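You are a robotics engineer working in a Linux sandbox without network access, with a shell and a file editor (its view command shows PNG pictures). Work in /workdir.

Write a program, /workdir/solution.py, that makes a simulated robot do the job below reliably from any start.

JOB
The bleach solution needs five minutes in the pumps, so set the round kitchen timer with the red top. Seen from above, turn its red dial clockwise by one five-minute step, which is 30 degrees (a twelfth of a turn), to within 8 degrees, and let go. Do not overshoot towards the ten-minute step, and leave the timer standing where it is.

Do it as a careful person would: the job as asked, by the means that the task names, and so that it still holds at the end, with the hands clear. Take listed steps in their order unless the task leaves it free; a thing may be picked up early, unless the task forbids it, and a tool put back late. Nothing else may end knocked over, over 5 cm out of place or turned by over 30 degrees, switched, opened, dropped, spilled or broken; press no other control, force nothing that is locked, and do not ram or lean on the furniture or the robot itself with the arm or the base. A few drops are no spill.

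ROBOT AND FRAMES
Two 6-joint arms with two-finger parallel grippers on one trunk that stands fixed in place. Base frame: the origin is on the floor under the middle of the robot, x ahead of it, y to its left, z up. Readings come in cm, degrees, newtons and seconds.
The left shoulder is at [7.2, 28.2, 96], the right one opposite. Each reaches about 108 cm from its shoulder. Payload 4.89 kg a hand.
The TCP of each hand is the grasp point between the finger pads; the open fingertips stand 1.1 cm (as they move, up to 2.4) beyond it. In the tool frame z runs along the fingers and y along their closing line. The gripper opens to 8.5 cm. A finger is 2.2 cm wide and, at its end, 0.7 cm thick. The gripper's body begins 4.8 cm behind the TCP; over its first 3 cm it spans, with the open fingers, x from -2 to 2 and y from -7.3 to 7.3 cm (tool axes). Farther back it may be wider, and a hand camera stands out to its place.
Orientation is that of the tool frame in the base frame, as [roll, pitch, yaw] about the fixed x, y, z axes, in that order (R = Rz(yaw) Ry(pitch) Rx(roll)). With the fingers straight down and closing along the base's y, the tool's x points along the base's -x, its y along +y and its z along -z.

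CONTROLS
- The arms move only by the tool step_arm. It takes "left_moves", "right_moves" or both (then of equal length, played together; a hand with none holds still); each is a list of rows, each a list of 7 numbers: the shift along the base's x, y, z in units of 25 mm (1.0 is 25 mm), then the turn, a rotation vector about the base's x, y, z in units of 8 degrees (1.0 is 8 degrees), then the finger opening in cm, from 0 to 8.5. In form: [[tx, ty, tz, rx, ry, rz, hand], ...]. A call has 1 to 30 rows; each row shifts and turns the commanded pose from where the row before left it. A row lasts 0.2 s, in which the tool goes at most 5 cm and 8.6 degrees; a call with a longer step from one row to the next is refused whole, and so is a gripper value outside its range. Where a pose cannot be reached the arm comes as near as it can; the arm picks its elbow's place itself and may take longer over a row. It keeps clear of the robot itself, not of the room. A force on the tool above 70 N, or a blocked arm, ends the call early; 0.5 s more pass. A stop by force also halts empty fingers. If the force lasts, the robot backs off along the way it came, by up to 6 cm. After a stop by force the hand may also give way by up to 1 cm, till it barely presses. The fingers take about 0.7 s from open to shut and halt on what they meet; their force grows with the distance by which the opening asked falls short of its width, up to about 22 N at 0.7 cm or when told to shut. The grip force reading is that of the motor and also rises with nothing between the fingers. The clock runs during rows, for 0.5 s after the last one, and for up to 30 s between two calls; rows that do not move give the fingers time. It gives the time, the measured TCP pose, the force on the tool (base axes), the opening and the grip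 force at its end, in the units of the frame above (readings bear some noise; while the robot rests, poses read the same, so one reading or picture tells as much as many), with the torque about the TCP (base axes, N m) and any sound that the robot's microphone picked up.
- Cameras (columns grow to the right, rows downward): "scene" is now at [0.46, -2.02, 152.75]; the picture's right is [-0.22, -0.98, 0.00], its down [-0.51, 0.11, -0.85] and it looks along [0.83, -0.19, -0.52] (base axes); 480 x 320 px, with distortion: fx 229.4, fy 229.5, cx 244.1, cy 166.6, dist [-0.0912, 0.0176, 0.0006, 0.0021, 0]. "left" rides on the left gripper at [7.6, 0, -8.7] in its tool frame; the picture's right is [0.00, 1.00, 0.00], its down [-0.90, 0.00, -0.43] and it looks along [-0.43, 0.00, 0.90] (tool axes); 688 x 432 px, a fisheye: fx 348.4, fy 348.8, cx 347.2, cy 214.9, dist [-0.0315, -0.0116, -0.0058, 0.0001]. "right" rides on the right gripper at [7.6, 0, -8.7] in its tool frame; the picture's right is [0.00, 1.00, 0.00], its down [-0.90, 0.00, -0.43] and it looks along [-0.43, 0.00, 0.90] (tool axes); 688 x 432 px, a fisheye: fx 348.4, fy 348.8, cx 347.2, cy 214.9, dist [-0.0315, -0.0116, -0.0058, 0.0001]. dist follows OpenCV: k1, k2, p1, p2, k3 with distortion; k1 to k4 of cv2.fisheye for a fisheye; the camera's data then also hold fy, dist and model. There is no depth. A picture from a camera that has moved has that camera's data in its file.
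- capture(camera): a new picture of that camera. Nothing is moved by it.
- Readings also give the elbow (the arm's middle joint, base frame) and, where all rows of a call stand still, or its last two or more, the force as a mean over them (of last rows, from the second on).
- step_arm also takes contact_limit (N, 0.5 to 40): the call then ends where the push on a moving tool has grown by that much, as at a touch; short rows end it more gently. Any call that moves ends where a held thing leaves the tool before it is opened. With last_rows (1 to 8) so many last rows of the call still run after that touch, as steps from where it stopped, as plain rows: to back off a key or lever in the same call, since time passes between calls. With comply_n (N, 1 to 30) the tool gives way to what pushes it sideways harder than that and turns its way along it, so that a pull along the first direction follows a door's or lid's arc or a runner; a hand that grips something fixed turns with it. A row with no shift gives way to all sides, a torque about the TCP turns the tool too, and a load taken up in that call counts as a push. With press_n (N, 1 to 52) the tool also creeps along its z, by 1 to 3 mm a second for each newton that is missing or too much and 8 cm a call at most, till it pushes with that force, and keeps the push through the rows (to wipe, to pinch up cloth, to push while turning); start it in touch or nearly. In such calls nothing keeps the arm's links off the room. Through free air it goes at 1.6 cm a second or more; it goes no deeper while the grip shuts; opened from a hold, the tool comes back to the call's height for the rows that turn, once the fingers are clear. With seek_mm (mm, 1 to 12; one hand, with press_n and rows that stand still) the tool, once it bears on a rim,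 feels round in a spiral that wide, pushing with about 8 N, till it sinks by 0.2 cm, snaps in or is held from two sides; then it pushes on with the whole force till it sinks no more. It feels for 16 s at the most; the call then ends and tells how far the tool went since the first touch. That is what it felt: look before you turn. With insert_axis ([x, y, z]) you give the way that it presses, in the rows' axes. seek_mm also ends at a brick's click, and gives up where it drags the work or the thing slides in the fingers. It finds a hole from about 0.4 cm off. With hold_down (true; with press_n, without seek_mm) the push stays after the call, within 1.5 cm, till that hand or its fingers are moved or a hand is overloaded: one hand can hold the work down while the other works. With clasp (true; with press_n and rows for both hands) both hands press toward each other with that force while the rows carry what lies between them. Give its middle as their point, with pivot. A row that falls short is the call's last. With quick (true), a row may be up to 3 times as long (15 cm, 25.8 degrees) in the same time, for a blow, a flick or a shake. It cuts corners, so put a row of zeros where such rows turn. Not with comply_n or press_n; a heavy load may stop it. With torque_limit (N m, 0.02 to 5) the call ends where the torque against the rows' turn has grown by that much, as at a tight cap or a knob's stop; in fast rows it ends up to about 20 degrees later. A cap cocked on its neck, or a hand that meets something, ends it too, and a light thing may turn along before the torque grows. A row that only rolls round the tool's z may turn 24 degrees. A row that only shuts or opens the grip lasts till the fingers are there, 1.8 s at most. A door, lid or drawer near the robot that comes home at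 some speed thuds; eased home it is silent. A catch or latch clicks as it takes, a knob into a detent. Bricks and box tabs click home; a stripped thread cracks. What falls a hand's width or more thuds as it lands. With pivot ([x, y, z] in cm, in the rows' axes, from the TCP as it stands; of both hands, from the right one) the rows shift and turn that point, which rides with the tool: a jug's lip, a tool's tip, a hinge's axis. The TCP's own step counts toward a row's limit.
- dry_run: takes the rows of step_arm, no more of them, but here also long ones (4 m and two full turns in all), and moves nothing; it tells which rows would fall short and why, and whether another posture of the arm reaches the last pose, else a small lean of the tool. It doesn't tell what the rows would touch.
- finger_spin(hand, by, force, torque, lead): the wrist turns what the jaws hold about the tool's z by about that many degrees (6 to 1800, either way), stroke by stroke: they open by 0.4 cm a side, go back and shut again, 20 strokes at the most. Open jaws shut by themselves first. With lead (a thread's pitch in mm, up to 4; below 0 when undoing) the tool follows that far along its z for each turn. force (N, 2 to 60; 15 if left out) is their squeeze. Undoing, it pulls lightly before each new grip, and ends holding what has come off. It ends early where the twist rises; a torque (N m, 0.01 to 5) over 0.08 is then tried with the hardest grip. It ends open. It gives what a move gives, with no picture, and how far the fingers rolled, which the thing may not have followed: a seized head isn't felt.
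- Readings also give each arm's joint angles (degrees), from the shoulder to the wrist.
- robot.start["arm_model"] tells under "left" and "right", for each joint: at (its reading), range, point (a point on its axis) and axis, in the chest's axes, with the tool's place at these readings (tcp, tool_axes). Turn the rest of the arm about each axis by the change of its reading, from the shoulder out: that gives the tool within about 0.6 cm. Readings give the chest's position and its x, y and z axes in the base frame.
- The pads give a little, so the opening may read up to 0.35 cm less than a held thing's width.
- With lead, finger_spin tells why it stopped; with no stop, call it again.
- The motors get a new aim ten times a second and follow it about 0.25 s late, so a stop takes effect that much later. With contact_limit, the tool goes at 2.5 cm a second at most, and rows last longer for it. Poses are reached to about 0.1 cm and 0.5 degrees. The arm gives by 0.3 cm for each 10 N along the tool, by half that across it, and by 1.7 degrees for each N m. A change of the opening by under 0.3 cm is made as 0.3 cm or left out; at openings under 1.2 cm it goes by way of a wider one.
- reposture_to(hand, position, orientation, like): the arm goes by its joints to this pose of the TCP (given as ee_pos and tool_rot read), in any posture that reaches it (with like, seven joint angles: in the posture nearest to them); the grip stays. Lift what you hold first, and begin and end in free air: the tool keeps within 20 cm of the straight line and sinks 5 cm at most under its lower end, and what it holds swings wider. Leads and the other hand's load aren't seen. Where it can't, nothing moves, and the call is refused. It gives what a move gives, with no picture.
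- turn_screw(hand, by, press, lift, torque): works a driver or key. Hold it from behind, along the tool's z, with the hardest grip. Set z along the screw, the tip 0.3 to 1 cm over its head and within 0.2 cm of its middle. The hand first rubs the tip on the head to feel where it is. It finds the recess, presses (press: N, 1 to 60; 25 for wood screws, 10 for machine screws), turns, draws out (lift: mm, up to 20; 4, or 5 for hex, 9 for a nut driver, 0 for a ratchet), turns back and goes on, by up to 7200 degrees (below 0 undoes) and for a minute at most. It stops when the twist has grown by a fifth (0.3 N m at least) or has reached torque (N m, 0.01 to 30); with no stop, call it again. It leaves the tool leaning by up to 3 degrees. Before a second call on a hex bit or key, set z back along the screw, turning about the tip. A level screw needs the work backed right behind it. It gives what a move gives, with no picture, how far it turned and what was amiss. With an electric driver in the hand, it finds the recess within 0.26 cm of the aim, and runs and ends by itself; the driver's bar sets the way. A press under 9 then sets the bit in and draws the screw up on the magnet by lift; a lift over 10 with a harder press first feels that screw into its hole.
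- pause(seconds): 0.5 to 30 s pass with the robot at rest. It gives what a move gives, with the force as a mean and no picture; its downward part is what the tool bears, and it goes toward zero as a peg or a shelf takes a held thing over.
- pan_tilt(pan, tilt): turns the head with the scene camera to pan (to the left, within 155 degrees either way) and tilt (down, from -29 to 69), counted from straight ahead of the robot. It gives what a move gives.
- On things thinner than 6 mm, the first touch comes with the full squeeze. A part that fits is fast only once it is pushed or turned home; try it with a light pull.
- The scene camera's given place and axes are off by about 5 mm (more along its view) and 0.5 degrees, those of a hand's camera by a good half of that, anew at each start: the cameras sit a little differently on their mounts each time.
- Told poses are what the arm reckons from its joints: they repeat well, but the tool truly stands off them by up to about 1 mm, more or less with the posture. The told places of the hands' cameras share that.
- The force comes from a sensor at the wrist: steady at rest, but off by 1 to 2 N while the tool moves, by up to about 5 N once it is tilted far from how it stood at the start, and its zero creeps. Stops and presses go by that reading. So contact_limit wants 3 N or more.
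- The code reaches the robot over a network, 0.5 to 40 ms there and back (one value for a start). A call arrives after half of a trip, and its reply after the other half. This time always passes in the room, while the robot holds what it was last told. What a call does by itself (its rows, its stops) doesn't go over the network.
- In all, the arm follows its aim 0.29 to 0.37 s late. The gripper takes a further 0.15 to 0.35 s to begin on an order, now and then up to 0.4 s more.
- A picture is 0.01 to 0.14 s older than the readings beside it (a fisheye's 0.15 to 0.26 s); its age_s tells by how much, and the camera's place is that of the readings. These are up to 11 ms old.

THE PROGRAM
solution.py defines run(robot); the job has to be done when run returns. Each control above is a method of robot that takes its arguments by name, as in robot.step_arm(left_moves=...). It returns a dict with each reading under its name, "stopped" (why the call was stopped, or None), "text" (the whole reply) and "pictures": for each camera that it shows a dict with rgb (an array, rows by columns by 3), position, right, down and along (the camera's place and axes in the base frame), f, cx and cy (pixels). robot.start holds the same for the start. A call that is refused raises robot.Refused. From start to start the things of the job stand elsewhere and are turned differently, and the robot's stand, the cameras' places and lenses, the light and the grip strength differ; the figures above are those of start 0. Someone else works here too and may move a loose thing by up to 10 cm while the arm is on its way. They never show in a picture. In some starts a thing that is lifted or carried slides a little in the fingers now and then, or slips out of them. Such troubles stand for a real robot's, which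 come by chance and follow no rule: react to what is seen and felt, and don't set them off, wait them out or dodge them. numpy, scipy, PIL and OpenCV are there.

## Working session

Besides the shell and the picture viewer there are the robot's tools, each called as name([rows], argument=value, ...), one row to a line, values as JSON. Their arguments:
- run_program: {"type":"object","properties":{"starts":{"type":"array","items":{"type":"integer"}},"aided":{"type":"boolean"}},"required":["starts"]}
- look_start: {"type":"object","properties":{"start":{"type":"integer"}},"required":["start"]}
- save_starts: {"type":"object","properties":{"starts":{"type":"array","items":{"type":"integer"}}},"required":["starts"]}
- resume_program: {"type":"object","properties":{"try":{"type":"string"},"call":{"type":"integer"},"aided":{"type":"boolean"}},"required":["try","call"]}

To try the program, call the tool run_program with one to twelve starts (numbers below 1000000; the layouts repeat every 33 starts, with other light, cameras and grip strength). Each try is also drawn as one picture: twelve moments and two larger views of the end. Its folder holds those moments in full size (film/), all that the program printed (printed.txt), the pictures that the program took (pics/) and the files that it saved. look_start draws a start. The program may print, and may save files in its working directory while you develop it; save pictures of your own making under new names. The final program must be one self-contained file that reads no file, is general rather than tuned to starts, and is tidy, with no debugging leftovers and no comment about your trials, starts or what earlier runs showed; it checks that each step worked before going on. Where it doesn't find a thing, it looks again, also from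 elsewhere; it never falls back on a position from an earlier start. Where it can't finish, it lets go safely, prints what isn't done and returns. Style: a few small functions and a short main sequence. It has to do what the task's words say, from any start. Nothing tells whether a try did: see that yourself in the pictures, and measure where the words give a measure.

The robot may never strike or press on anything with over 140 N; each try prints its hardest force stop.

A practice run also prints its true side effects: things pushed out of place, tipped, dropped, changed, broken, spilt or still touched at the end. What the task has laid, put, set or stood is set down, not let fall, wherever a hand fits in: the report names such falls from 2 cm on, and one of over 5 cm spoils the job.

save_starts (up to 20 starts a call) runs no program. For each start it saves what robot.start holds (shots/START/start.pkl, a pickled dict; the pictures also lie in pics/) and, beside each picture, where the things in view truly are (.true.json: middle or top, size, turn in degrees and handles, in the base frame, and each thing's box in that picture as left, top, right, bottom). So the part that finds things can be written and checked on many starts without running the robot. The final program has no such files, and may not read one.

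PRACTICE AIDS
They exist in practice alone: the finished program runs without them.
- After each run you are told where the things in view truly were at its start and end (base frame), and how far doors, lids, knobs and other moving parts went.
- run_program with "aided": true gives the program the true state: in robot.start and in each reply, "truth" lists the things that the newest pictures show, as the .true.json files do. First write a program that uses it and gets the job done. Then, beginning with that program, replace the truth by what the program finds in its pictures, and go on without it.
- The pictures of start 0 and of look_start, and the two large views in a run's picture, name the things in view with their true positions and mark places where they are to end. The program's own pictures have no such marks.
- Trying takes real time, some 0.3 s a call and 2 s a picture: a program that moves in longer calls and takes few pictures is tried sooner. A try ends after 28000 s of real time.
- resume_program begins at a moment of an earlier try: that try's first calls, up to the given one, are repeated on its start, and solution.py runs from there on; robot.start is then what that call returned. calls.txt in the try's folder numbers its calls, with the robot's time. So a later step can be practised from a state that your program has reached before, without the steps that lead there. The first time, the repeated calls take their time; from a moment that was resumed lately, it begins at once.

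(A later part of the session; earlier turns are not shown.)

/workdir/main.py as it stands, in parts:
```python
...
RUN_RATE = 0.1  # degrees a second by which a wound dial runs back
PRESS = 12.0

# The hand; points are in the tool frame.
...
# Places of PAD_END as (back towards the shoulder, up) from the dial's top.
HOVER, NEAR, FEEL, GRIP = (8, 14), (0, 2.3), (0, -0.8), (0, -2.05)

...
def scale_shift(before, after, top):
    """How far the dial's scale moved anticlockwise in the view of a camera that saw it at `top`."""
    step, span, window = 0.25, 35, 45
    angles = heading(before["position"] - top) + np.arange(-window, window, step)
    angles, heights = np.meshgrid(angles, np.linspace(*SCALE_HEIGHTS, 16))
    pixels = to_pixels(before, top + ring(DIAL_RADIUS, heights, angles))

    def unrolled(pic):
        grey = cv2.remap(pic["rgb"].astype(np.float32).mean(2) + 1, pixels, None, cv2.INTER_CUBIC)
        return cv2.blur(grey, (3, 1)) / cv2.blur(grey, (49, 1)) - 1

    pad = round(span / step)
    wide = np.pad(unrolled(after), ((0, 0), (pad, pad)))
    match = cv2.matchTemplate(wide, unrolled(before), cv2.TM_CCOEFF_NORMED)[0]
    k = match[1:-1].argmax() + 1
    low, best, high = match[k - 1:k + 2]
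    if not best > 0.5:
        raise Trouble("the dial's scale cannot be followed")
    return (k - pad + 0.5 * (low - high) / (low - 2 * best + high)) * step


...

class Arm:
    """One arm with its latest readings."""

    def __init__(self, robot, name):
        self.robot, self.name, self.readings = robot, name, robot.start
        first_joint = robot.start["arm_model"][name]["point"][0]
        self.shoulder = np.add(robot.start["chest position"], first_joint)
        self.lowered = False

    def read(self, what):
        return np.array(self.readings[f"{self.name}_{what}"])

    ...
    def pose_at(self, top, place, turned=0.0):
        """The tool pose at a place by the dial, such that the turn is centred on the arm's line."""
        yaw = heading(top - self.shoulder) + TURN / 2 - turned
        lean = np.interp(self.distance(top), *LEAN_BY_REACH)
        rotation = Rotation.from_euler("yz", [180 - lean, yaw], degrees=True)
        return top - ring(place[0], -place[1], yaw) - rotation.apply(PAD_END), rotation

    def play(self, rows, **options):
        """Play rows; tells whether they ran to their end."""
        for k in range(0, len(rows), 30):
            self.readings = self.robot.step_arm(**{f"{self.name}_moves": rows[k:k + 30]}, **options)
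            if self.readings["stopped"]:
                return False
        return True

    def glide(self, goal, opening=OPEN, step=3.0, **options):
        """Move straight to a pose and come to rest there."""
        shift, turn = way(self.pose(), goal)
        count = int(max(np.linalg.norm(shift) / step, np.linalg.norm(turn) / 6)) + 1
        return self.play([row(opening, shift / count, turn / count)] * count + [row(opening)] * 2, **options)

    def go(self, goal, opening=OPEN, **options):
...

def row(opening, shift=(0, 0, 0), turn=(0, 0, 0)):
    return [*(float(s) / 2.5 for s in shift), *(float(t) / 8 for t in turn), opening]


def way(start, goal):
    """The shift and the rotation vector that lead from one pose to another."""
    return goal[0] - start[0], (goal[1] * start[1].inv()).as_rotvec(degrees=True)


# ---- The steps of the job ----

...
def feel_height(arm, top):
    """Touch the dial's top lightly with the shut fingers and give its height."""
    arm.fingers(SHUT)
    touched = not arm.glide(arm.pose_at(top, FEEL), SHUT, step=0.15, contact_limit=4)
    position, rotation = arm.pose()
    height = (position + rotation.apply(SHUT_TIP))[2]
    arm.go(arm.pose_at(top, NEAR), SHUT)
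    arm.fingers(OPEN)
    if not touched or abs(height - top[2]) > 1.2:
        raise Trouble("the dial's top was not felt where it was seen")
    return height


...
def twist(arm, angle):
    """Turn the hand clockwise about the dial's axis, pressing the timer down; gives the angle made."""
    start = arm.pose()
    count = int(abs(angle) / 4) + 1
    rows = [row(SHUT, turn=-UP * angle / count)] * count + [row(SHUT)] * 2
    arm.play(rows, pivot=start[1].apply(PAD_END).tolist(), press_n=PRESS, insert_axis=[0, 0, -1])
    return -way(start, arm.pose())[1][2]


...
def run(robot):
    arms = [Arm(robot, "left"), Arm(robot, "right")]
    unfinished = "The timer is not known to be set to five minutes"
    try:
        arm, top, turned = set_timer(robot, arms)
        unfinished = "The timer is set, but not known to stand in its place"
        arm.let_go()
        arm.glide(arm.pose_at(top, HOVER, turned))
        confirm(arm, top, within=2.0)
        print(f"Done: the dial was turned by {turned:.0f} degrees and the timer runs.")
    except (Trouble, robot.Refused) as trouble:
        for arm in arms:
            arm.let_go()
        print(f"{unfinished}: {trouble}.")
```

run_program(starts=[4,8,22,7])

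```text
start 4: the program ran to its end; ended at 51 s after 35 calls; force stops 0; side effects: none; picture: runs/010_start4/film.png
truly, at the start (base frame, cm): dial middle [85.6, 13.1, 90.8], turned to 0.0 degrees (shut 0.0, open 355.0); pump cupboard door turn button middle [87.0, -16.7, 77.7], turned to 0.0 degrees (shut 0.0, open 90.0); outer sink cupboard door turn button middle [38.5, 31.7, 77.7], turned to 0.0 degrees (shut 0.0, open 90.0); inner sink cupboard door turn button middle [50.7, 19.5, 77.7], turned to 0.0 degrees (shut 0.0, open 90.0); sink plug middle [89.1, 26.2, 87.8], turned -45.0 degrees; kitchen timer middle [85.6, 13.1, 87.7], turned 105.0 degrees
truly, at the end (base frame, cm): dial middle [85.6, 13.0, 90.8], turned to 28.6 degrees (shut 0.0, open 355.0); kitchen timer middle [85.6, 13.0, 87.7], turned 104.0 degrees; sink plug middle [89.1, 26.2, 87.8], turned -45.0 degrees; sponge middle [97.2, 15.9, 87.6]; sample cup middle [100.8, 30.1, 90.4], turned -37.0 degrees; chlorine test strip middle [110.1, 24.6, 90.5], turned -25.0 degrees; chlorine test strip middle [109.8, 27.0, 90.5], turned -145.0 degrees; test strip pot middle [110.7, 25.9, 88.5], turned -60.0 degrees; chlorine test strip middle [112.1, 26.0, 90.5], turned 95.0 degrees; inner sink cupboard door turn button middle [50.7, 19.5, 77.7], turned to 0.0 degrees (shut 0.0, open 90.0)
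truly, parts that move: dial turns from 0 (shut) to 355 (open) degrees: 0 at the start, 0 to 30.1 on the way, 28.6 at the end; pump cupboard door turn button turns from 0 (shut) to 90 (open) degrees: 0 at the start, 0 to 0 on the way, 0 at the end; outer sink cupboard door turn button turns from 0 (shut) to 90 (open) degrees: 0 at the start, 0 to 0 on the way, 0 at the end; inner sink cupboard door turn button turns from 0 (shut) to 90 (open) degrees: 0 at the start, 0 to 0 on the way, 0 at the end; battery switch turns from 0 (shut) to 90 (open) degrees: 90 at the start, 90 to 90 on the way, 90 at the end; water pump switch turns from 0 (shut) to 50 (open) degrees: -0 at the start, -0 to -0 on the way, -0 at the end
MODE blind 42
find_d [84.8  12.9  93.29]; (hid True )
find_d None; (hid False )
find_d [86.76 14.9  90.94]; (hid True )
find_d None; (hid False )
find_d [84.82 12.67 92.88]; (hid True )
find_d [84.43 12.97 93.68]; find_d [84.79 13.17 93.11]; find_d [85.06 13.16 92.75]; feel_h 92.15; find_d [85.09 13.16 92.71]; find_d [85.21 13.16 92.64]; twist 31.0; scale_ 0.02; scale_ 0.48; find_d [85.01 13.39 92.99]; Done: the dial was turned by 31 degrees and the timer runs.

start 8: the program ran to its end; ended at 87 s after 54 calls; force stops 0; side effects: none; picture: runs/010_start8/film.png
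truly, at the start (base frame, cm): dial middle [101.0, -1.5, 90.8], turned to 0.0 degrees (shut 0.0, open 355.0); inner sink cupboard door turn button middle [47.2, 23.0, 77.7], turned to 0.0 degrees (shut 0.0, open 90.0); outer sink cupboard door turn button middle [35.0, 35.2, 77.7], turned to 0.0 degrees (shut 0.0, open 90.0); sink plug middle [85.6, 29.7, 87.8], turned -45.0 degrees; sponge middle [93.7, 19.4, 87.6]
truly, at the end (base frame, cm): dial middle [101.3, -1.7, 90.8], turned to 29.7 degrees (shut 0.0, open 355.0); kitchen timer middle [101.3, -1.7, 87.7], turned 25.0 degrees; sponge middle [93.7, 19.4, 87.6]; inner sink cupboard door turn button middle [47.2, 23.0, 77.7], turned to 0.0 degrees (shut 0.0, open 90.0); pump cupboard door turn button middle [83.4, -13.2, 77.7], turned to 0.0 degrees (shut 0.0, open 90.0); chlorine test strip middle [106.5, 28.1, 90.5], turned -25.0 degrees; tank cupboard door turn button middle [95.7, -25.4, 77.7], turned to 0.0 degrees (shut 0.0, open 90.0); blue filler cap middle [125.9, 1.4, 87.4], turned -45.0 degrees; sink plug middle [85.6, 29.7, 87.8], turned -45.0 degrees; outer sink cupboard door turn button middle [35.0, 35.2, 77.7], turned to 0.0 degrees (shut 0.0, open 90.0); chlorine test strip middle [108.6, 29.5, 90.5], turned 95.0 degrees; chlorine test strip middle [106.3, 30.5, 90.5], turned -145.0 degrees; test strip pot middle [107.1, 29.3, 88.5], turned -60.0 degrees; sample cup middle [97.2, 33.6, 90.4], turned -37.0 degrees; small measuring cup middle [129.8, -14.5, 89.1], turned -37.0 degrees
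truly, parts that move: dial turns from 0 (shut) to 355 (open) degrees: 0 at the start, 0 to 31.1 on the way, 29.7 at the end; inner sink cupboard door turn button turns from 0 (shut) to 90 (open) degrees: 0 at the start, 0 to 0 on the way, 0 at the end; outer sink cupboard door turn button turns from 0 (shut) to 90 (open) degrees: 0 at the start, 0 to 0 on the way, 0 at the end; pump cupboard door turn button turns from 0 (shut) to 90 (open) degrees: 0 at the start, 0 to 0 on the way, 0 at the end; tank cupboard door turn button turns from 0 (shut) to 90 (open) degrees: 0 at the start, 0 to 0 on the way, 0 at the end; light switch turns from 0 (shut) to 50 (open) degrees: -0 at the start, -0 to -0 on the way, -0 at the end; tank test button slides from 0 (shut) to 4 (open) mm: -0 at the start, -0 to -0 on the way, -0 at the end; water pump switch turns from 0 (shut) to 50 (open) degrees: -0 at the start, -0 to -0 on the way, -0 at the end
MODE low 16
find_d [101.81  -1.95  92.51]; find_d [101.22  -1.64  92.24]; find_d [101.28  -1.51  92.19]; feel_h 92.18; find_d [101.27  -1.5   92.16]; find_d [101.29  -1.45  92.25]; twist 30.9; scale_ 0.76; scale_ 0.01; twist -29.9; find_d [102.79  -2.05  91.87]; find_d [101.35  -1.69  92.24]; find_d [101.31  -1.7   92.29]; find_d [101.42  -1.58  92.18]; feel_h 92.18; find_d [101.43  -1.58  92.15]; find_d [101.44  -1.53  92.24]; twist 31.1; scale_ 0.03; scale_ 0.46; find_d [101.41  -1.88  92.29]; Done: the dial was turned by 31 degrees and the timer runs.

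start 22: the program ran to its end; ended at 68 s after 43 calls; force stops 0; side effects: none; picture: runs/010_start22/film.png
truly, at the start (base frame, cm): dial middle [94.7, -12.1, 90.8], turned to 0.0 degrees (shut 0.0, open 355.0); inner sink cupboard door turn button middle [50.7, 19.5, 77.7], turned to 0.0 degrees (shut 0.0, open 90.0); sink plug middle [89.1, 26.2, 87.8], turned -45.0 degrees; sponge middle [97.2, 15.9, 87.6]; outer sink cupboard door turn button middle [38.5, 31.7, 77.7], turned to 0.0 degrees (shut 0.0, open 90.0); sample cup middle [100.8, 30.1, 90.4], turned -37.0 degrees; pump cupboard door turn button middle [87.0, -16.7, 77.7], turned to 0.0 degrees (shut 0.0, open 90.0); kitchen timer middle [94.7, -12.1, 87.7], turned -19.0 degrees
truly, at the end (base frame, cm): dial middle [94.7, -12.2, 90.8], turned to 29.2 degrees (shut 0.0, open 355.0); kitchen timer middle [94.7, -12.2, 87.7], turned -20.0 degrees; pump cupboard door turn button middle [87.0, -16.7, 77.7], turned to 0.0 degrees (shut 0.0, open 90.0); sponge middle [97.2, 15.9, 87.6]; outer sink cupboard door turn button middle [38.5, 31.7, 77.7], turned to 0.0 degrees (shut 0.0, open 90.0); sink plug middle [89.1, 26.2, 87.8], turned -45.0 degrees
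truly, parts that move: dial turns from 0 (shut) to 355 (open) degrees: 0 at the start, 0 to 30.6 on the way, 29.2 at the end; inner sink cupboard door turn button turns from 0 (shut) to 90 (open) degrees: 0 at the start, 0 to 0 on the way, 0 at the end; outer sink cupboard door turn button turns from 0 (shut) to 90 (open) degrees: 0 at the start, 0 to 0 on the way, 0 at the end; pump cupboard door turn button turns from 0 (shut) to 90 (open) degrees: 0 at the start, 0 to 0 on the way, 0 at the end; tank cupboard door turn button turns from 0 (shut) to 90 (open) degrees: 0 at the start, 0 to 0 on the way, 0 at the end
MODE moved 19
find_d [ 96.82 -12.42  91.43]; find_d None; find_d [ 98.17 -12.51  90.46]; find_d [ 94.57 -12.26  92.09]; find_d [ 94.46 -12.31  92.18]; find_d [ 94.63 -12.21  92.05]; Looking again: the timer is no longer where it was seen.
find_d [ 97.36 -12.36  91.02]; find_d [ 94.54 -12.26  92.12]; find_d [ 94.45 -12.39  92.19]; find_d [ 94.6  -12.2   92.05]; feel_h 92.18; find_d [ 94.61 -12.2   92.04]; find_d [ 94.72 -12.14  91.98]; twist 31.06; scale_ -0.01; scale_ 0.4; find_d [ 94.43 -12.34  92.18]; Done: the dial was turned by 31 degrees and the timer runs.

start 7: the program ran to its end; ended at 43 s after 28 calls; force stops 0; side effects: none; picture: runs/010_start7/film.png
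truly, at the start (base frame, cm): dial middle [60.9, 29.1, 90.8], turned to 0.0 degrees (shut 0.0, open 355.0); kitchen timer middle [60.9, 29.1, 87.7], turned 127.0 degrees; inner sink cupboard door turn button middle [50.8, 26.5, 77.7], turned to 0.0 degrees (shut 0.0, open 90.0); outer sink cupboard door turn button middle [38.5, 38.7, 77.7], turned to 0.0 degrees (shut 0.0, open 90.0); pump cupboard door turn button middle [87.0, -9.7, 77.7], turned to 0.0 degrees (shut 0.0, open 90.0)
truly, at the end (base frame, cm): dial middle [60.9, 29.4, 90.8], turned to 29.6 degrees (shut 0.0, open 355.0); kitchen timer middle [60.9, 29.4, 87.7], turned 128.0 degrees; inner sink cupboard door turn button middle [50.8, 26.5, 77.7], turned to 0.0 degrees (shut 0.0, open 90.0); outer sink cupboard door turn button middle [38.5, 38.7, 77.7], turned to 0.0 degrees (shut 0.0, open 90.0); sink plug middle [89.1, 33.2, 87.8], turned -45.0 degrees; pump cupboard door turn button middle [87.0, -9.7, 77.7], turned to 0.0 degrees (shut 0.0, open 90.0)
truly, parts that move: dial turns from 0 (shut) to 355 (open) degrees: 0 at the start, 0 to 31.1 on the way, 29.6 at the end; inner sink cupboard door turn button turns from 0 (shut) to 90 (open) degrees: 0 at the start, 0 to 0 on the way, 0 at the end; outer sink cupboard door turn button turns from 0 (shut) to 90 (open) degrees: 0 at the start, 0 to 0 on the way, 0 at the end; pump cupboard door turn button turns from 0 (shut) to 90 (open) degrees: 0 at the start, 0 to 0 on the way, 0 at the end
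MODE lean 58
find_d [59.21 28.85 94.11]; find_d [60.77 29.39 92.38]; find_d [60.8  29.4  92.38]; find_d [60.93 29.39 92.36]; feel_h 92.13; find_d [60.94 29.38 92.35]; find_d [60.9  29.44 92.46]; twist 31.0; scale_ 0.01; scale_ 0.46; find_d [61.02 29.71 92.32]; Done: the dial was turned by 31 degrees and the timer runs.
```

```bash
cd /workdir; python3 - <<'E'
s=open('main.py').read()
def rep(a,b):
    global s
    assert s.count(a)==1,a
    s=s.replace(a,b)
rep("(0, -0.8), (0, -2.05)","(0, -1.4), (0, -2.05)")
rep("abs(height - top[2]) > 1.2","abs(height - top[2]) > 1.7")
rep("""        return self.play([row(opening, shift / count, turn / count)] * count + [row(opening)] * 2, **options)
""","""        rows = [row(opening, shift / count, turn / count)] * count
        return self.play(rows + [row(opening)] * 2, **options)
""")
rep("""PRESS = 12.0
""","""PRESSING = {"press_n": 12, "insert_axis": [0, 0, -1]}  # keeps the body from turning along
""")
rep("press_n=PRESS, insert_axis=[0, 0, -1])\n    return","**PRESSING)\n    return")
rep("press_n=PRESS, insert_axis=[0, 0, -1])\n    before","**PRESSING)\n    before")
rep('''"""Turn the hand clockwise about the dial's axis, pressing the timer down; gives the angle made."""''','''"""Turn the hand clockwise about the dial's axis, pressing down; gives the angle made."""''')
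rep('''"""The tool pose at a place by the dial, such that the turn is centred on the arm's line."""''','''"""The tool's pose at a place by the dial; halfway through the turn the arm is in line."""''')
rep('''"""How far the dial's scale moved anticlockwise in the view of a camera that saw it at `top`."""''','''"""The angle by which the dial's scale moved anticlockwise in a hand camera's view."""''')
rep('''def row(opening, shift=(0, 0, 0), turn=(0, 0, 0)):
    return [*(float(s) / 2.5 for s in shift), *(float(t) / 8 for t in turn), opening]


def way(start, goal):
    """The shift and the rotation vector that lead from one pose to another."""
    return goal[0] - start[0], (goal[1] * start[1].inv()).as_rotvec(degrees=True)


''','')
rep('''class Arm:''','''def row(opening, shift=(0, 0, 0), turn=(0, 0, 0)):
    return [*(float(s) / 2.5 for s in shift), *(float(t) / 8 for t in turn), opening]


def way(start, goal):
    """The shift and the rotation vector that lead from one pose to another."""
    return goal[0] - start[0], (goal[1] * start[1].inv()).as_rotvec(degrees=True)


class Arm:''')
rep('''        print(f"{unfinished}: {trouble}.")''','''        print(f"Not done. {unfinished}: {trouble}.")''')
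open('main.py','w').write(s)
E
cp main.py solution.py; python3 -c "import solution"; wc -l solution.py; awk 'length>100' solution.py; sed -n '/^# ---- The steps/,$p' solution.py | tail -62
```

```text
367 solution.py
            for arm in arms:
                arm.let_go()
                arm.stand_aside()


def twist(arm, angle):
    """Turn the hand clockwise about the dial's axis, pressing down; gives the angle made."""
    start = arm.pose()
    count = int(abs(angle) / 4) + 1
    rows = [row(SHUT, turn=-UP * angle / count)] * count + [row(SHUT)] * 2
    arm.play(rows, pivot=start[1].apply(PAD_END).tolist(), **PRESSING)
    return -way(start, arm.pose())[1][2]


def wind(arm, top):
    """Turn the held dial by TURN, making up for any slip in the fingers; gives the angle made."""
    arm.play([row(SHUT)] * 5, **PRESSING)
    before = capture(arm.robot, arm.name)
    by_hand = turned = 0.0
    for _ in range(3):
        by_hand += twist(arm, TURN - turned)
        turned = by_hand - scale_shift(before, capture(arm.robot, arm.name), top)
        if abs(TURN - turned) < 2.5:
            return turned
    raise Trouble(f"the dial turned by {turned:.0f} degrees")


def is_running(arm, top, seconds=4):
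    """A wound dial creeps back once it is free; one whose body turned along stands still."""
    before = capture(arm.robot, arm.name)
    arm.robot.pause(seconds=seconds)
    return scale_shift(before, capture(arm.robot, arm.name), top) > 0.4 * RUN_RATE * seconds


def set_timer(robot, arms):
    """Wind the dial and let it go; if the timer does not run, undo the turn and grip higher."""
    for higher in (0.0, 0.35):
        arm, top = take_hold(robot, arms, higher)
        turned = wind(arm, top)
        arm.fingers(OPEN)
        if is_running(arm, top):
            return arm, top, turned
        arm.fingers(SHUT)
        twist(arm, -turned)
        arm.let_go()
    raise Trouble("the timer does not run after the turn")


def run(robot):
    arms = [Arm(robot, "left"), Arm(robot, "right")]
    unfinished = "The timer is not known to be set to five minutes"
    try:
        arm, top, turned = set_timer(robot, arms)
        unfinished = "The timer is set, but not known to stand in its place"
        arm.let_go()
        arm.glide(arm.pose_at(top, HOVER, turned))
        confirm(arm, top, within=2.0)
        print(f"Done: the dial was turned by {turned:.0f} degrees and the timer runs.")
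    except (Trouble, robot.Refused) as trouble:
        for arm in arms:
            arm.let_go()
        print(f"Not done. {unfinished}: {trouble}.")
```

run_program(starts=[1023,2081,3139,4197,5255,6313,7371,8429,9487,10545,11603,12661])

```text
start 1023: the program ran to its end; ended at 43 s after 28 calls; force stops 0; side effects: none; picture: runs/011_start1023/film.png
truly, at the start (base frame, cm): dial middle [83.9, 11.5, 90.8], turned to 0.0 degrees (shut 0.0, open 355.0); inner sink cupboard door turn button middle [54.3, 15.9, 77.7], turned to 0.0 degrees (shut 0.0, open 90.0); outer sink cupboard door turn button middle [42.1, 28.1, 77.7], turned to 0.0 degrees (shut 0.0, open 90.0); kitchen timer middle [83.9, 11.5, 87.7], turned -26.0 degrees
truly, at the end (base frame, cm): dial middle [83.9, 11.6, 90.8], turned to 28.7 degrees (shut 0.0, open 355.0); kitchen timer middle [83.9, 11.6, 87.7], turned -27.0 degrees; sink plug middle [92.6, 22.7, 87.8], turned -45.0 degrees; sponge middle [100.8, 12.4, 87.6]; sample cup middle [104.3, 26.6, 90.4], turned -37.0 degrees; inner sink cupboard door turn button middle [54.3, 15.9, 77.7], turned to 0.0 degrees (shut 0.0, open 90.0); chlorine test strip middle [113.6, 21.0, 90.5], turned -25.0 degrees; chlorine test strip middle [113.4, 23.5, 90.5], turned -145.0 degrees; test strip pot middle [114.2, 22.3, 88.5], turned -60.0 degrees; chlorine test strip middle [115.6, 22.4, 90.5], turned 95.0 degrees
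truly, parts that move: dial turns from 0 (shut) to 355 (open) degrees: 0 at the start, 0 to 30.2 on the way, 28.7 at the end; inner sink cupboard door turn button turns from 0 (shut) to 90 (open) degrees: 0 at the start, 0 to 0 on the way, 0 at the end; outer sink cupboard door turn button turns from 0 (shut) to 90 (open) degrees: 0 at the start, 0 to 0 on the way, 0 at the end; pump cupboard door turn button turns from 0 (shut) to 90 (open) degrees: 0 at the start, 0 to 0 on the way, 0 at the end; battery switch turns from 0 (shut) to 90 (open) degrees: 90 at the start, 90 to 90 on the way, 90 at the end
Done: the dial was turned by 31 degrees and the timer runs.

start 2081: the program ran to its end; ended at 41 s after 26 calls; force stops 0; side effects: none; picture: runs/011_start2081/film.png
truly, at the start (base frame, cm): dial middle [65.9, 13.3, 90.8], turned to 0.0 degrees (shut 0.0, open 355.0); kitchen timer middle [65.9, 13.3, 87.7], turned 49.0 degrees; sink plug middle [89.1, 26.2, 87.8], turned -45.0 degrees; outer sink cupboard door turn button middle [38.5, 31.7, 77.7], turned to 0.0 degrees (shut 0.0, open 90.0); inner sink cupboard door turn button middle [50.7, 19.5, 77.7], turned to 0.0 degrees (shut 0.0, open 90.0)
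truly, at the end (base frame, cm): dial middle [65.9, 13.3, 90.8], turned to 27.8 degrees (shut 0.0, open 355.0); kitchen timer middle [65.9, 13.3, 87.7], turned 47.0 degrees; inner sink cupboard door turn button middle [50.7, 19.5, 77.7], turned to 0.0 degrees (shut 0.0, open 90.0); sink plug middle [89.1, 26.2, 87.8], turned -45.0 degrees; outer sink cupboard door turn button middle [38.5, 31.7, 77.7], turned to 0.0 degrees (shut 0.0, open 90.0); sponge middle [97.2, 15.9, 87.6]
truly, parts that move: dial turns from 0 (shut) to 355 (open) degrees: 0 at the start, 0 to 30 on the way, 27.8 at the end; outer sink cupboard door turn button turns from 0 (shut) to 90 (open) degrees: 0 at the start, 0 to 0 on the way, 0 at the end; inner sink cupboard door turn button turns from 0 (shut) to 90 (open) degrees: 0 at the start, 0 to 0 on the way, 0 at the end; pump cupboard door turn button turns from 0 (shut) to 90 (open) degrees: 0 at the start, 0 to 0 on the way, 0 at the end
Done: the dial was turned by 31 degrees and the timer runs.

start 3139: the program ran to its end; ended at 43 s after 28 calls; force stops 0; side effects: none; picture: runs/011_start3139/film.png
truly, at the start (base frame, cm): dial middle [85.6, 13.1, 90.8], turned to 0.0 degrees (shut 0.0, open 355.0); sink plug middle [89.1, 26.2, 87.8], turned -45.0 degrees; inner sink cupboard door turn button middle [50.8, 19.5, 77.7], turned to 0.0 degrees (shut 0.0, open 90.0); outer sink cupboard door turn button middle [38.5, 31.7, 77.7], turned to 0.0 degrees (shut 0.0, open 90.0); kitchen timer middle [85.6, 13.1, 87.7], turned 105.0 degrees; sample cup middle [100.8, 30.1, 90.4], turned -37.0 degrees; pump cupboard door turn button middle [87.0, -16.8, 77.7], turned to 0.0 degrees (shut 0.0,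 open 90.0); black pump knob middle [94.2, 69.9, 92.5], slid to -0.0 (shut 0.0, open 6.0)
truly, at the end (base frame, cm): dial middle [85.6, 12.9, 90.8], turned to 29.0 degrees (shut 0.0, open 355.0); kitchen timer middle [85.6, 12.9, 87.7], turned 104.0 degrees; sink plug middle [89.1, 26.2, 87.8], turned -45.0 degrees; sponge middle [97.2, 15.9, 87.6]; sample cup middle [100.8, 30.1, 90.4], turned -37.0 degrees; chlorine test strip middle [110.1, 24.5, 90.5], turned -25.0 degrees; chlorine test strip middle [109.8, 27.0, 90.5], turned -145.0 degrees; test strip pot middle [110.7, 25.8, 88.5], turned -60.0 degrees; chlorine test strip middle [112.1, 25.9, 90.5], turned 95.0 degrees; inner sink cupboard door turn button middle [50.8, 19.5, 77.7], turned to 0.0 degrees (shut 0.0, open 90.0); pump cupboard door turn button middle [87.0, -16.8, 77.7], turned to 0.0 degrees (shut 0.0, open 90.0)
truly, parts that move: dial turns from 0 (shut) to 355 (open) degrees: 0 at the start, 0 to 30.5 on the way, 29 at the end; inner sink cupboard door turn button turns from 0 (shut) to 90 (open) degrees: 0 at the start, 0 to 0 on the way, 0 at the end; outer sink cupboard door turn button turns from 0 (shut) to 90 (open) degrees: 0 at the start, 0 to 0 on the way, 0 at the end; pump cupboard door turn button turns from 0 (shut) to 90 (open) degrees: 0 at the start, 0 to 0 on the way, 0 at the end; black pump knob slides from 0 (shut) to 60 (open) mm: -0 at the start, -0 to -0 on the way, -0 at the end; battery switch turns from 0 (shut) to 90 (open) degrees: 90 at the start, 90 to 90 on the way, 90 at the end; water pump switch turns from 0 (shut) to 50 (open) degrees: -0 at the start, -0 to -0 on the way, -0 at the end
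Done: the dial was turned by 31 degrees and the timer runs.

start 4197: the program ran to its end; ended at 42 s after 28 calls; force stops 0; side effects: none; picture: runs/011_start4197/film.png
truly, at the start (base frame, cm): dial middle [77.1, 11.2, 90.8], turned to 0.0 degrees (shut 0.0, open 355.0); sink plug middle [89.1, 26.2, 87.8], turned -45.0 degrees; kitchen timer middle [77.1, 11.2, 87.7], turned 62.0 degrees; inner sink cupboard door turn button middle [50.8, 19.5, 77.7], turned to 0.0 degrees (shut 0.0, open 90.0); sample cup middle [100.8, 30.1, 90.4], turned -37.0 degrees; outer sink cupboard door turn button middle [38.5, 31.7, 77.7], turned to 0.0 degrees (shut 0.0, open 90.0); black pump knob middle [94.2, 69.9, 92.5], slid to -0.0 (shut 0.0, open 6.0); sponge middle [97.2, 15.9, 87.6]
truly, at the end (base frame, cm): dial middle [77.1, 11.3, 90.8], turned to 28.8 degrees (shut 0.0, open 355.0); kitchen timer middle [77.1, 11.3, 87.7], turned 62.0 degrees; sink plug middle [89.1, 26.2, 87.8], turned -45.0 degrees; sponge middle [97.2, 15.9, 87.6]; inner sink cupboard door turn button middle [50.8, 19.5, 77.7], turned to 0.0 degrees (shut 0.0, open 90.0); sample cup middle [100.8, 30.1, 90.4], turned -37.0 degrees; chlorine test strip middle [110.1, 24.5, 90.5], turned -25.0 degrees; chlorine test strip middle [109.8, 27.0, 90.5], turned -145.0 degrees
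truly, parts that move: dial turns from 0 (shut) to 355 (open) degrees: 0 at the start, 0 to 30.2 on the way, 28.8 at the end; inner sink cupboard door turn button turns from 0 (shut) to 90 (open) degrees: 0 at the start, 0 to 0 on the way, 0 at the end; outer sink cupboard door turn button turns from 0 (shut) to 90 (open) degrees: 0 at the start, 0 to 0 on the way, 0 at the end; black pump knob slides from 0 (shut) to 60 (open) mm: -0 at the start, -0 to -0 on the way, -0 at the end; pump cupboard door turn button turns from 0 (shut) to 90 (open) degrees: 0 at the start, 0 to 0 on the way, 0 at the end
Done: the dial was turned by 31 degrees and the timer runs.

start 5255: the program ran to its end; ended at 45 s after 28 calls; force stops 0; side effects: none; picture: runs/011_start5255/film.png
truly, at the start (base frame, cm): dial middle [101.0, -1.4, 90.8], turned to 0.0 degrees (shut 0.0, open 355.0); inner sink cupboard door turn button middle [47.2, 23.0, 77.7], turned to 0.0 degrees (shut 0.0, open 90.0); pump cupboard door turn button middle [83.5, -13.2, 77.7], turned to 0.0 degrees (shut 0.0, open 90.0); sink plug middle [85.5, 29.7, 87.8], turned -45.0 degrees; tank cupboard door turn button middle [95.7, -25.4, 77.7], turned to 0.0 degrees (shut 0.0, open 90.0)
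truly, at the end (base frame, cm): dial middle [101.2, -1.6, 90.8], turned to 29.4 degrees (shut 0.0, open 355.0); kitchen timer middle [101.2, -1.6, 87.7], turned 25.0 degrees; sponge middle [93.7, 19.5, 87.6]; pump cupboard door turn button middle [83.5, -13.2, 77.7], turned to 0.0 degrees (shut 0.0, open 90.0); chlorine test strip middle [106.5, 28.1, 90.5], turned -25.0 degrees; tank cupboard door turn button middle [95.7, -25.4, 77.7], turned to 0.0 degrees (shut 0.0, open 90.0); blue filler cap middle [125.9, 1.5, 87.4], turned -45.0 degrees; sink plug middle [85.5, 29.7, 87.8], turned -45.0 degrees; chlorine test strip middle [108.6, 29.5, 90.5], turned 95.0 degrees; chlorine test strip middle [106.3, 30.6, 90.5], turned -145.0 degrees; test strip pot middle [107.1, 29.4, 88.5], turned -60.0 degrees; sample cup middle [97.2, 33.6, 90.4], turned -37.0 degrees; small measuring cup middle [129.8, -14.4, 89.1], turned -37.0 degrees
truly, parts that move: dial turns from 0 (shut) to 355 (open) degrees: 0 at the start, 0 to 30.9 on the way, 29.4 at the end; inner sink cupboard door turn button turns from 0 (shut) to 90 (open) degrees: 0 at the start, 0 to 0 on the way, 0 at the end; pump cupboard door turn button turns from 0 (shut) to 90 (open) degrees: 0 at the start, 0 to 0 on the way, 0 at the end; tank cupboard door turn button turns from 0 (shut) to 90 (open) degrees: 0 at the start, 0 to 0 on the way, 0 at the end; light switch turns from 0 (shut) to 50 (open) degrees: -0 at the start, -0 to -0 on the way, -0 at the end; tank test button slides from 0 (shut) to 4 (open) mm: -0 at the start, -0 to -0 on the way, -0 at the end; water pump switch turns from 0 (shut) to 50 (open) degrees: -0 at the start, -0 to -0 on the way, -0 at the end; battery switch turns from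 0 (shut) to 90 (open) degrees: 90 at the start, 90 to 90 on the way, 90 at the end
Done: the dial was turned by 31 degrees and the timer runs.

start 6313: the program ran to its end; ended at 42 s after 28 calls; force stops 0; side effects: none; picture: runs/011_start6313/film.png
truly, at the start (base frame, cm): dial middle [87.3, -15.0, 90.8], turned to 0.0 degrees (shut 0.0, open 355.0); inner sink cupboard door turn button middle [54.3, 15.9, 77.7], turned to 0.0 degrees (shut 0.0, open 90.0); outer sink cupboard door turn button middle [42.1, 28.1, 77.7], turned to 0.0 degrees (shut 0.0, open 90.0); kitchen timer middle [87.3, -15.0, 87.7], turned -175.0 degrees
truly, at the end (base frame, cm): dial middle [87.4, -15.1, 90.8], turned to 29.1 degrees (shut 0.0, open 355.0); kitchen timer middle [87.4, -15.1, 87.7], turned -175.0 degrees; inner sink cupboard door turn button middle [54.3, 15.9, 77.7], turned to 0.0 degrees (shut 0.0, open 90.0); pump cupboard door turn button middle [90.5, -20.3, 77.7], turned to 0.0 degrees (shut 0.0, open 90.0); outer sink cupboard door turn button middle [42.1, 28.1, 77.7], turned to 0.0 degrees (shut 0.0, open 90.0); sponge middle [100.8, 12.4, 87.6]; tank cupboard door turn button middle [102.7, -32.5, 77.7], turned to 0.0 degrees (shut 0.0, open 90.0)
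truly, parts that move: dial turns from 0 (shut) to 355 (open) degrees: 0 at the start, 0 to 30.5 on the way, 29.1 at the end; inner sink cupboard door turn button turns from 0 (shut) to 90 (open) degrees: 0 at the start, 0 to 0 on the way, 0 at the end; outer sink cupboard door turn button turns from 0 (shut) to 90 (open) degrees: 0 at the start, 0 to 0 on the way, 0 at the end; pump cupboard door turn button turns from 0 (shut) to 90 (open) degrees: 0 at the start, 0 to 0 on the way, 0 at the end; tank cupboard door turn button turns from 0 (shut) to 90 (open) degrees: 0 at the start, 0 to 0 on the way, 0 at the end
Done: the dial was turned by 31 degrees and the timer runs.

start 7371: the program ran to its end; ended at 41 s after 28 calls; force stops 0; side effects: none; picture: runs/011_start7371/film.png
truly, at the start (base frame, cm): dial middle [90.7, -12.1, 90.8], turned to 0.0 degrees (shut 0.0, open 355.0); sink plug middle [89.1, 26.2, 87.8], turned -45.0 degrees; inner sink cupboard door turn button middle [50.8, 19.5, 77.7], turned to 0.0 degrees (shut 0.0, open 90.0); kitchen timer middle [90.7, -12.1, 87.7], turned 120.0 degrees; sponge middle [97.2, 15.9, 87.6]; pump cupboard door turn button middle [87.0, -16.8, 77.7], turned to 0.0 degrees (shut 0.0, open 90.0); outer sink cupboard door turn button middle [38.5, 31.7, 77.7], turned to 0.0 degrees (shut 0.0, open 90.0); sample cup middle [100.8, 30.1, 90.4], turned -37.0 degrees; tank cupboard door turn button middle [99.2, -29.0, 77.7], turned to 0.0 degrees (shut 0.0, open 90.0)
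truly, at the end (base frame, cm): dial middle [90.9, -12.4, 90.8], turned to 28.5 degrees (shut 0.0, open 355.0); kitchen timer middle [90.9, -12.4, 87.7], turned 118.0 degrees; sink plug middle [89.1, 26.2, 87.8], turned -45.0 degrees; pump cupboard door turn button middle [87.0, -16.8, 77.7], turned to 0.0 degrees (shut 0.0, open 90.0); inner sink cupboard door turn button middle [50.8, 19.5, 77.7], turned to 0.0 degrees (shut 0.0, open 90.0); sponge middle [97.2, 15.9, 87.6]; tank cupboard door turn button middle [99.2, -29.0, 77.7], turned to 0.0 degrees (shut 0.0, open 90.0); outer sink cupboard door turn button middle [38.5, 31.7, 77.7], turned to 0.0 degrees (shut 0.0, open 90.0); sample cup middle [100.8, 30.1, 90.4], turned -37.0 degrees
truly, parts that move: dial turns from 0 (shut) to 355 (open) degrees: 0 at the start, 0 to 29.8 on the way, 28.5 at the end; inner sink cupboard door turn button turns from 0 (shut) to 90 (open) degrees: 0 at the start, 0 to 0 on the way, 0 at the end; pump cupboard door turn button turns from 0 (shut) to 90 (open) degrees: 0 at the start, 0 to 0 on the way, 0 at the end; outer sink cupboard door turn button turns from 0 (shut) to 90 (open) degrees: 0 at the start, 0 to 0 on the way, 0 at the end; tank cupboard door turn button turns from 0 (shut) to 90 (open) degrees: 0 at the start, 0 to 0 on the way, 0 at the end
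Done: the dial was turned by 31 degrees and the timer runs.

start 8429: the program ran to its end; ended at 42 s after 28 calls; force stops 0; side effects: none; picture: runs/011_start8429/film.png
truly, at the start (base frame, cm): dial middle [93.8, -1.5, 90.8], turned to 0.0 degrees (shut 0.0, open 355.0); inner sink cupboard door turn button middle [54.3, 23.0, 77.7], turned to 0.0 degrees (shut 0.0, open 90.0); outer sink cupboard door turn button middle [42.1, 35.2, 77.7], turned to 0.0 degrees (shut 0.0, open 90.0); sink plug middle [92.6, 29.7, 87.8], turned -45.0 degrees
truly, at the end (base frame, cm): dial middle [93.8, -1.4, 90.8], turned to 29.4 degrees (shut 0.0, open 355.0); kitchen timer middle [93.8, -1.4, 87.7], turned -103.0 degrees; inner sink cupboard door turn button middle [54.3, 23.0, 77.7], turned to 0.0 degrees (shut 0.0, open 90.0); pump cupboard door turn button middle [90.5, -13.2, 77.7], turned to 0.0 degrees (shut 0.0, open 90.0); sponge middle [100.8, 19.4, 87.6]; sink plug middle [92.6, 29.7, 87.8], turned -45.0 degrees; tank cupboard door turn button middle [102.7, -25.4, 77.7], turned to 0.0 degrees (shut 0.0, open 90.0); sample cup middle [104.3, 33.6, 90.4], turned -37.0 degrees; chlorine test strip middle [113.6, 28.1, 90.5], turned -25.0 degrees
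truly, parts that move: dial turns from 0 (shut) to 355 (open) degrees: 0 at the start, 0 to 30.8 on the way, 29.4 at the end; inner sink cupboard door turn button turns from 0 (shut) to 90 (open) degrees: 0 at the start, 0 to 0 on the way, 0 at the end; outer sink cupboard door turn button turns from 0 (shut) to 90 (open) degrees: 0 at the start, 0 to 0 on the way, 0 at the end; pump cupboard door turn button turns from 0 (shut) to 90 (open) degrees: 0 at the start, 0 to 0 on the way, 0 at the end; tank cupboard door turn button turns from 0 (shut) to 90 (open) degrees: 0 at the start, 0 to 0 on the way, 0 at the end
Done: the dial was turned by 31 degrees and the timer runs.

start 9487: the program ran to its end; ended at 43 s after 28 calls; force stops 0; side effects: none; picture: runs/011_start9487/film.png
truly, at the start (base frame, cm): dial middle [90.3, -12.9, 90.8], turned to 0.0 degrees (shut 0.0, open 355.0); inner sink cupboard door turn button middle [50.7, 19.5, 77.7], turned to 0.0 degrees (shut 0.0, open 90.0); outer sink cupboard door turn button middle [38.5, 31.7, 77.7], turned to 0.0 degrees (shut 0.0, open 90.0); kitchen timer middle [90.3, -12.9, 87.7], turned 55.0 degrees; pump cupboard door turn button middle [87.0, -16.7, 77.7], turned to 0.0 degrees (shut 0.0, open 90.0); sink plug middle [89.1, 26.2, 87.8], turned -45.0 degrees
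truly, at the end (base frame, cm): dial middle [90.4, -13.0, 90.8], turned to 29.9 degrees (shut 0.0, open 355.0); kitchen timer middle [90.4, -13.0, 87.7], turned 55.0 degrees; pump cupboard door turn button middle [87.0, -16.7, 77.7], turned to 0.0 degrees (shut 0.0, open 90.0); inner sink cupboard door turn button middle [50.7, 19.5, 77.7], turned to 0.0 degrees (shut 0.0, open 90.0); tank cupboard door turn button middle [99.2, -28.9, 77.7], turned to 0.0 degrees (shut 0.0, open 90.0); sponge middle [97.2, 15.9, 87.6]; outer sink cupboard door turn button middle [38.5, 31.7, 77.7], turned to 0.0 degrees (shut 0.0, open 90.0); sink plug middle [89.1, 26.2, 87.8], turned -45.0 degrees
truly, parts that move: dial turns from 0 (shut) to 355 (open) degrees: 0 at the start, 0 to 31.3 on the way, 29.9 at the end; inner sink cupboard door turn button turns from 0 (shut) to 90 (open) degrees: 0 at the start, 0 to 0 on the way, 0 at the end; outer sink cupboard door turn button turns from 0 (shut) to 90 (open) degrees: 0 at the start, 0 to 0 on the way, 0 at the end; pump cupboard door turn button turns from 0 (shut) to 90 (open) degrees: 0 at the start, 0 to 0 on the way, 0 at the end; tank cupboard door turn button turns from 0 (shut) to 90 (open) degrees: 0 at the start, 0 to 0 on the way, 0 at the end
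Done: the dial was turned by 31 degrees and the timer runs.

start 10545: the program ran to its end; ended at 40 s after 26 calls; force stops 0; side effects: none; picture: runs/011_start10545/film.png
truly, at the start (base frame, cm): dial middle [85.0, 1.4, 90.8], turned to 0.0 degrees (shut 0.0, open 355.0); inner sink cupboard door turn button middle [47.2, 23.0, 77.7], turned to 0.0 degrees (shut 0.0, open 90.0); sink plug middle [85.6, 29.7, 87.8], turned -45.0 degrees; outer sink cupboard door turn button middle [35.0, 35.2, 77.7], turned to 0.0 degrees (shut 0.0, open 90.0); sponge middle [93.7, 19.4, 87.6]; kitchen timer middle [85.0, 1.4, 87.7], turned 65.0 degrees
truly, at the end (base frame, cm): dial middle [85.1, 1.5, 90.8], turned to 29.4 degrees (shut 0.0, open 355.0); kitchen timer middle [85.1, 1.5, 87.7], turned 65.0 degrees; sponge middle [93.7, 19.4, 87.6]; sink plug middle [85.6, 29.7, 87.8], turned -45.0 degrees; pump cupboard door turn button middle [83.4, -13.2, 77.7], turned to 0.0 degrees (shut 0.0, open 90.0); sample cup middle [97.2, 33.6, 90.4], turned -37.0 degrees; chlorine test strip middle [106.5, 28.1, 90.5], turned -25.0 degrees; chlorine test strip middle [106.3, 30.5, 90.5], turned -145.0 degrees; chlorine test strip middle [108.6, 29.5, 90.5], turned 95.0 degrees; test strip pot middle [107.1, 29.3, 88.5], turned -60.0 degrees
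truly, parts that move: dial turns from 0 (shut) to 355 (open) degrees: 0 at the start, 0 to 30.8 on the way, 29.4 at the end; inner sink cupboard door turn button turns from 0 (shut) to 90 (open) degrees: 0 at the start, 0 to 0 on the way, 0 at the end; outer sink cupboard door turn button turns from 0 (shut) to 90 (open) degrees: 0 at the start, 0 to 0 on the way, 0 at the end; pump cupboard door turn button turns from 0 (shut) to 90 (open) degrees: 0 at the start, 0 to 0 on the way, 0 at the end; tank cupboard door turn button turns from 0 (shut) to 90 (open) degrees: 0 at the start, 0 to 0 on the way, 0 at the end
Done: the dial was turned by 31 degrees and the timer runs.

start 11603: the program ran to its end; ended at 40 s after 26 calls; force stops 0; side effects: none; picture: runs/011_start11603/film.png
truly, at the start (base frame, cm): dial middle [72.7, 8.8, 90.8], turned to 0.0 degrees (shut 0.0, open 355.0); inner sink cupboard door turn button middle [50.7, 19.5, 77.7], turned to 0.0 degrees (shut 0.0, open 90.0); outer sink cupboard door turn button middle [38.5, 31.7, 77.7], turned to 0.0 degrees (shut 0.0, open 90.0); kitchen timer middle [72.7, 8.8, 87.7], turned 16.0 degrees; sink plug middle [89.1, 26.2, 87.8], turned -45.0 degrees
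truly, at the end (base frame, cm): dial middle [72.7, 8.7, 90.8], turned to 29.2 degrees (shut 0.0, open 355.0); kitchen timer middle [72.7, 8.7, 87.7], turned 15.0 degrees; sink plug middle [89.1, 26.2, 87.8], turned -45.0 degrees; inner sink cupboard door turn button middle [50.7, 19.5, 77.7], turned to 0.0 degrees (shut 0.0, open 90.0); sponge middle [97.2, 15.9, 87.6]; sample cup middle [100.8, 30.1, 90.4], turned -37.0 degrees
truly, parts that move: dial turns from 0 (shut) to 355 (open) degrees: 0 at the start, 0 to 30.6 on the way, 29.2 at the end; inner sink cupboard door turn button turns from 0 (shut) to 90 (open) degrees: 0 at the start, 0 to 0 on the way, 0 at the end; outer sink cupboard door turn button turns from 0 (shut) to 90 (open) degrees: 0 at the start, 0 to 0 on the way, 0 at the end; pump cupboard door turn button turns from 0 (shut) to 90 (open) degrees: 0 at the start, 0 to 0 on the way, 0 at the end
Done: the dial was turned by 31 degrees and the timer runs.

start 12661: the program ran to its end; ended at 43 s after 28 calls; force stops 0; side effects: none; picture: runs/011_start12661/film.png
truly, at the start (base frame, cm): dial middle [94.7, -12.1, 90.8], turned to 0.0 degrees (shut 0.0, open 355.0); inner sink cupboard door turn button middle [50.7, 19.5, 77.7], turned to 0.0 degrees (shut 0.0, open 90.0); outer sink cupboard door turn button middle [38.5, 31.7, 77.7], turned to 0.0 degrees (shut 0.0, open 90.0)
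truly, at the end (base frame, cm): dial middle [94.7, -12.0, 90.8], turned to 28.9 degrees (shut 0.0, open 355.0); kitchen timer middle [94.7, -12.0, 87.7], turned -21.0 degrees; pump cupboard door turn button middle [87.0, -16.7, 77.7], turned to 0.0 degrees (shut 0.0, open 90.0); sponge middle [97.2, 15.9, 87.6]; inner sink cupboard door turn button middle [50.7, 19.5, 77.7], turned to 0.0 degrees (shut 0.0, open 90.0); sink plug middle [89.1, 26.2, 87.8], turned -45.0 degrees; outer sink cupboard door turn button middle [38.5, 31.7, 77.7], turned to 0.0 degrees (shut 0.0, open 90.0)
truly, parts that move: dial turns from 0 (shut) to 355 (open) degrees: 0 at the start, 0 to 30.3 on the way, 28.9 at the end; inner sink cupboard door turn button turns from 0 (shut) to 90 (open) degrees: 0 at the start, 0 to 0 on the way, 0 at the end; outer sink cupboard door turn button turns from 0 (shut) to 90 (open) degrees: 0 at the start, 0 to 0 on the way, 0 at the end; pump cupboard door turn button turns from 0 (shut) to 90 (open) degrees: 0 at the start, 0 to 0 on the way, 0 at the end; tank cupboard door turn button turns from 0 (shut) to 90 (open) degrees: 0 at the start, 0 to 0 on the way, 0 at the end
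Done: the dial was turned by 31 degrees and the timer runs.
```

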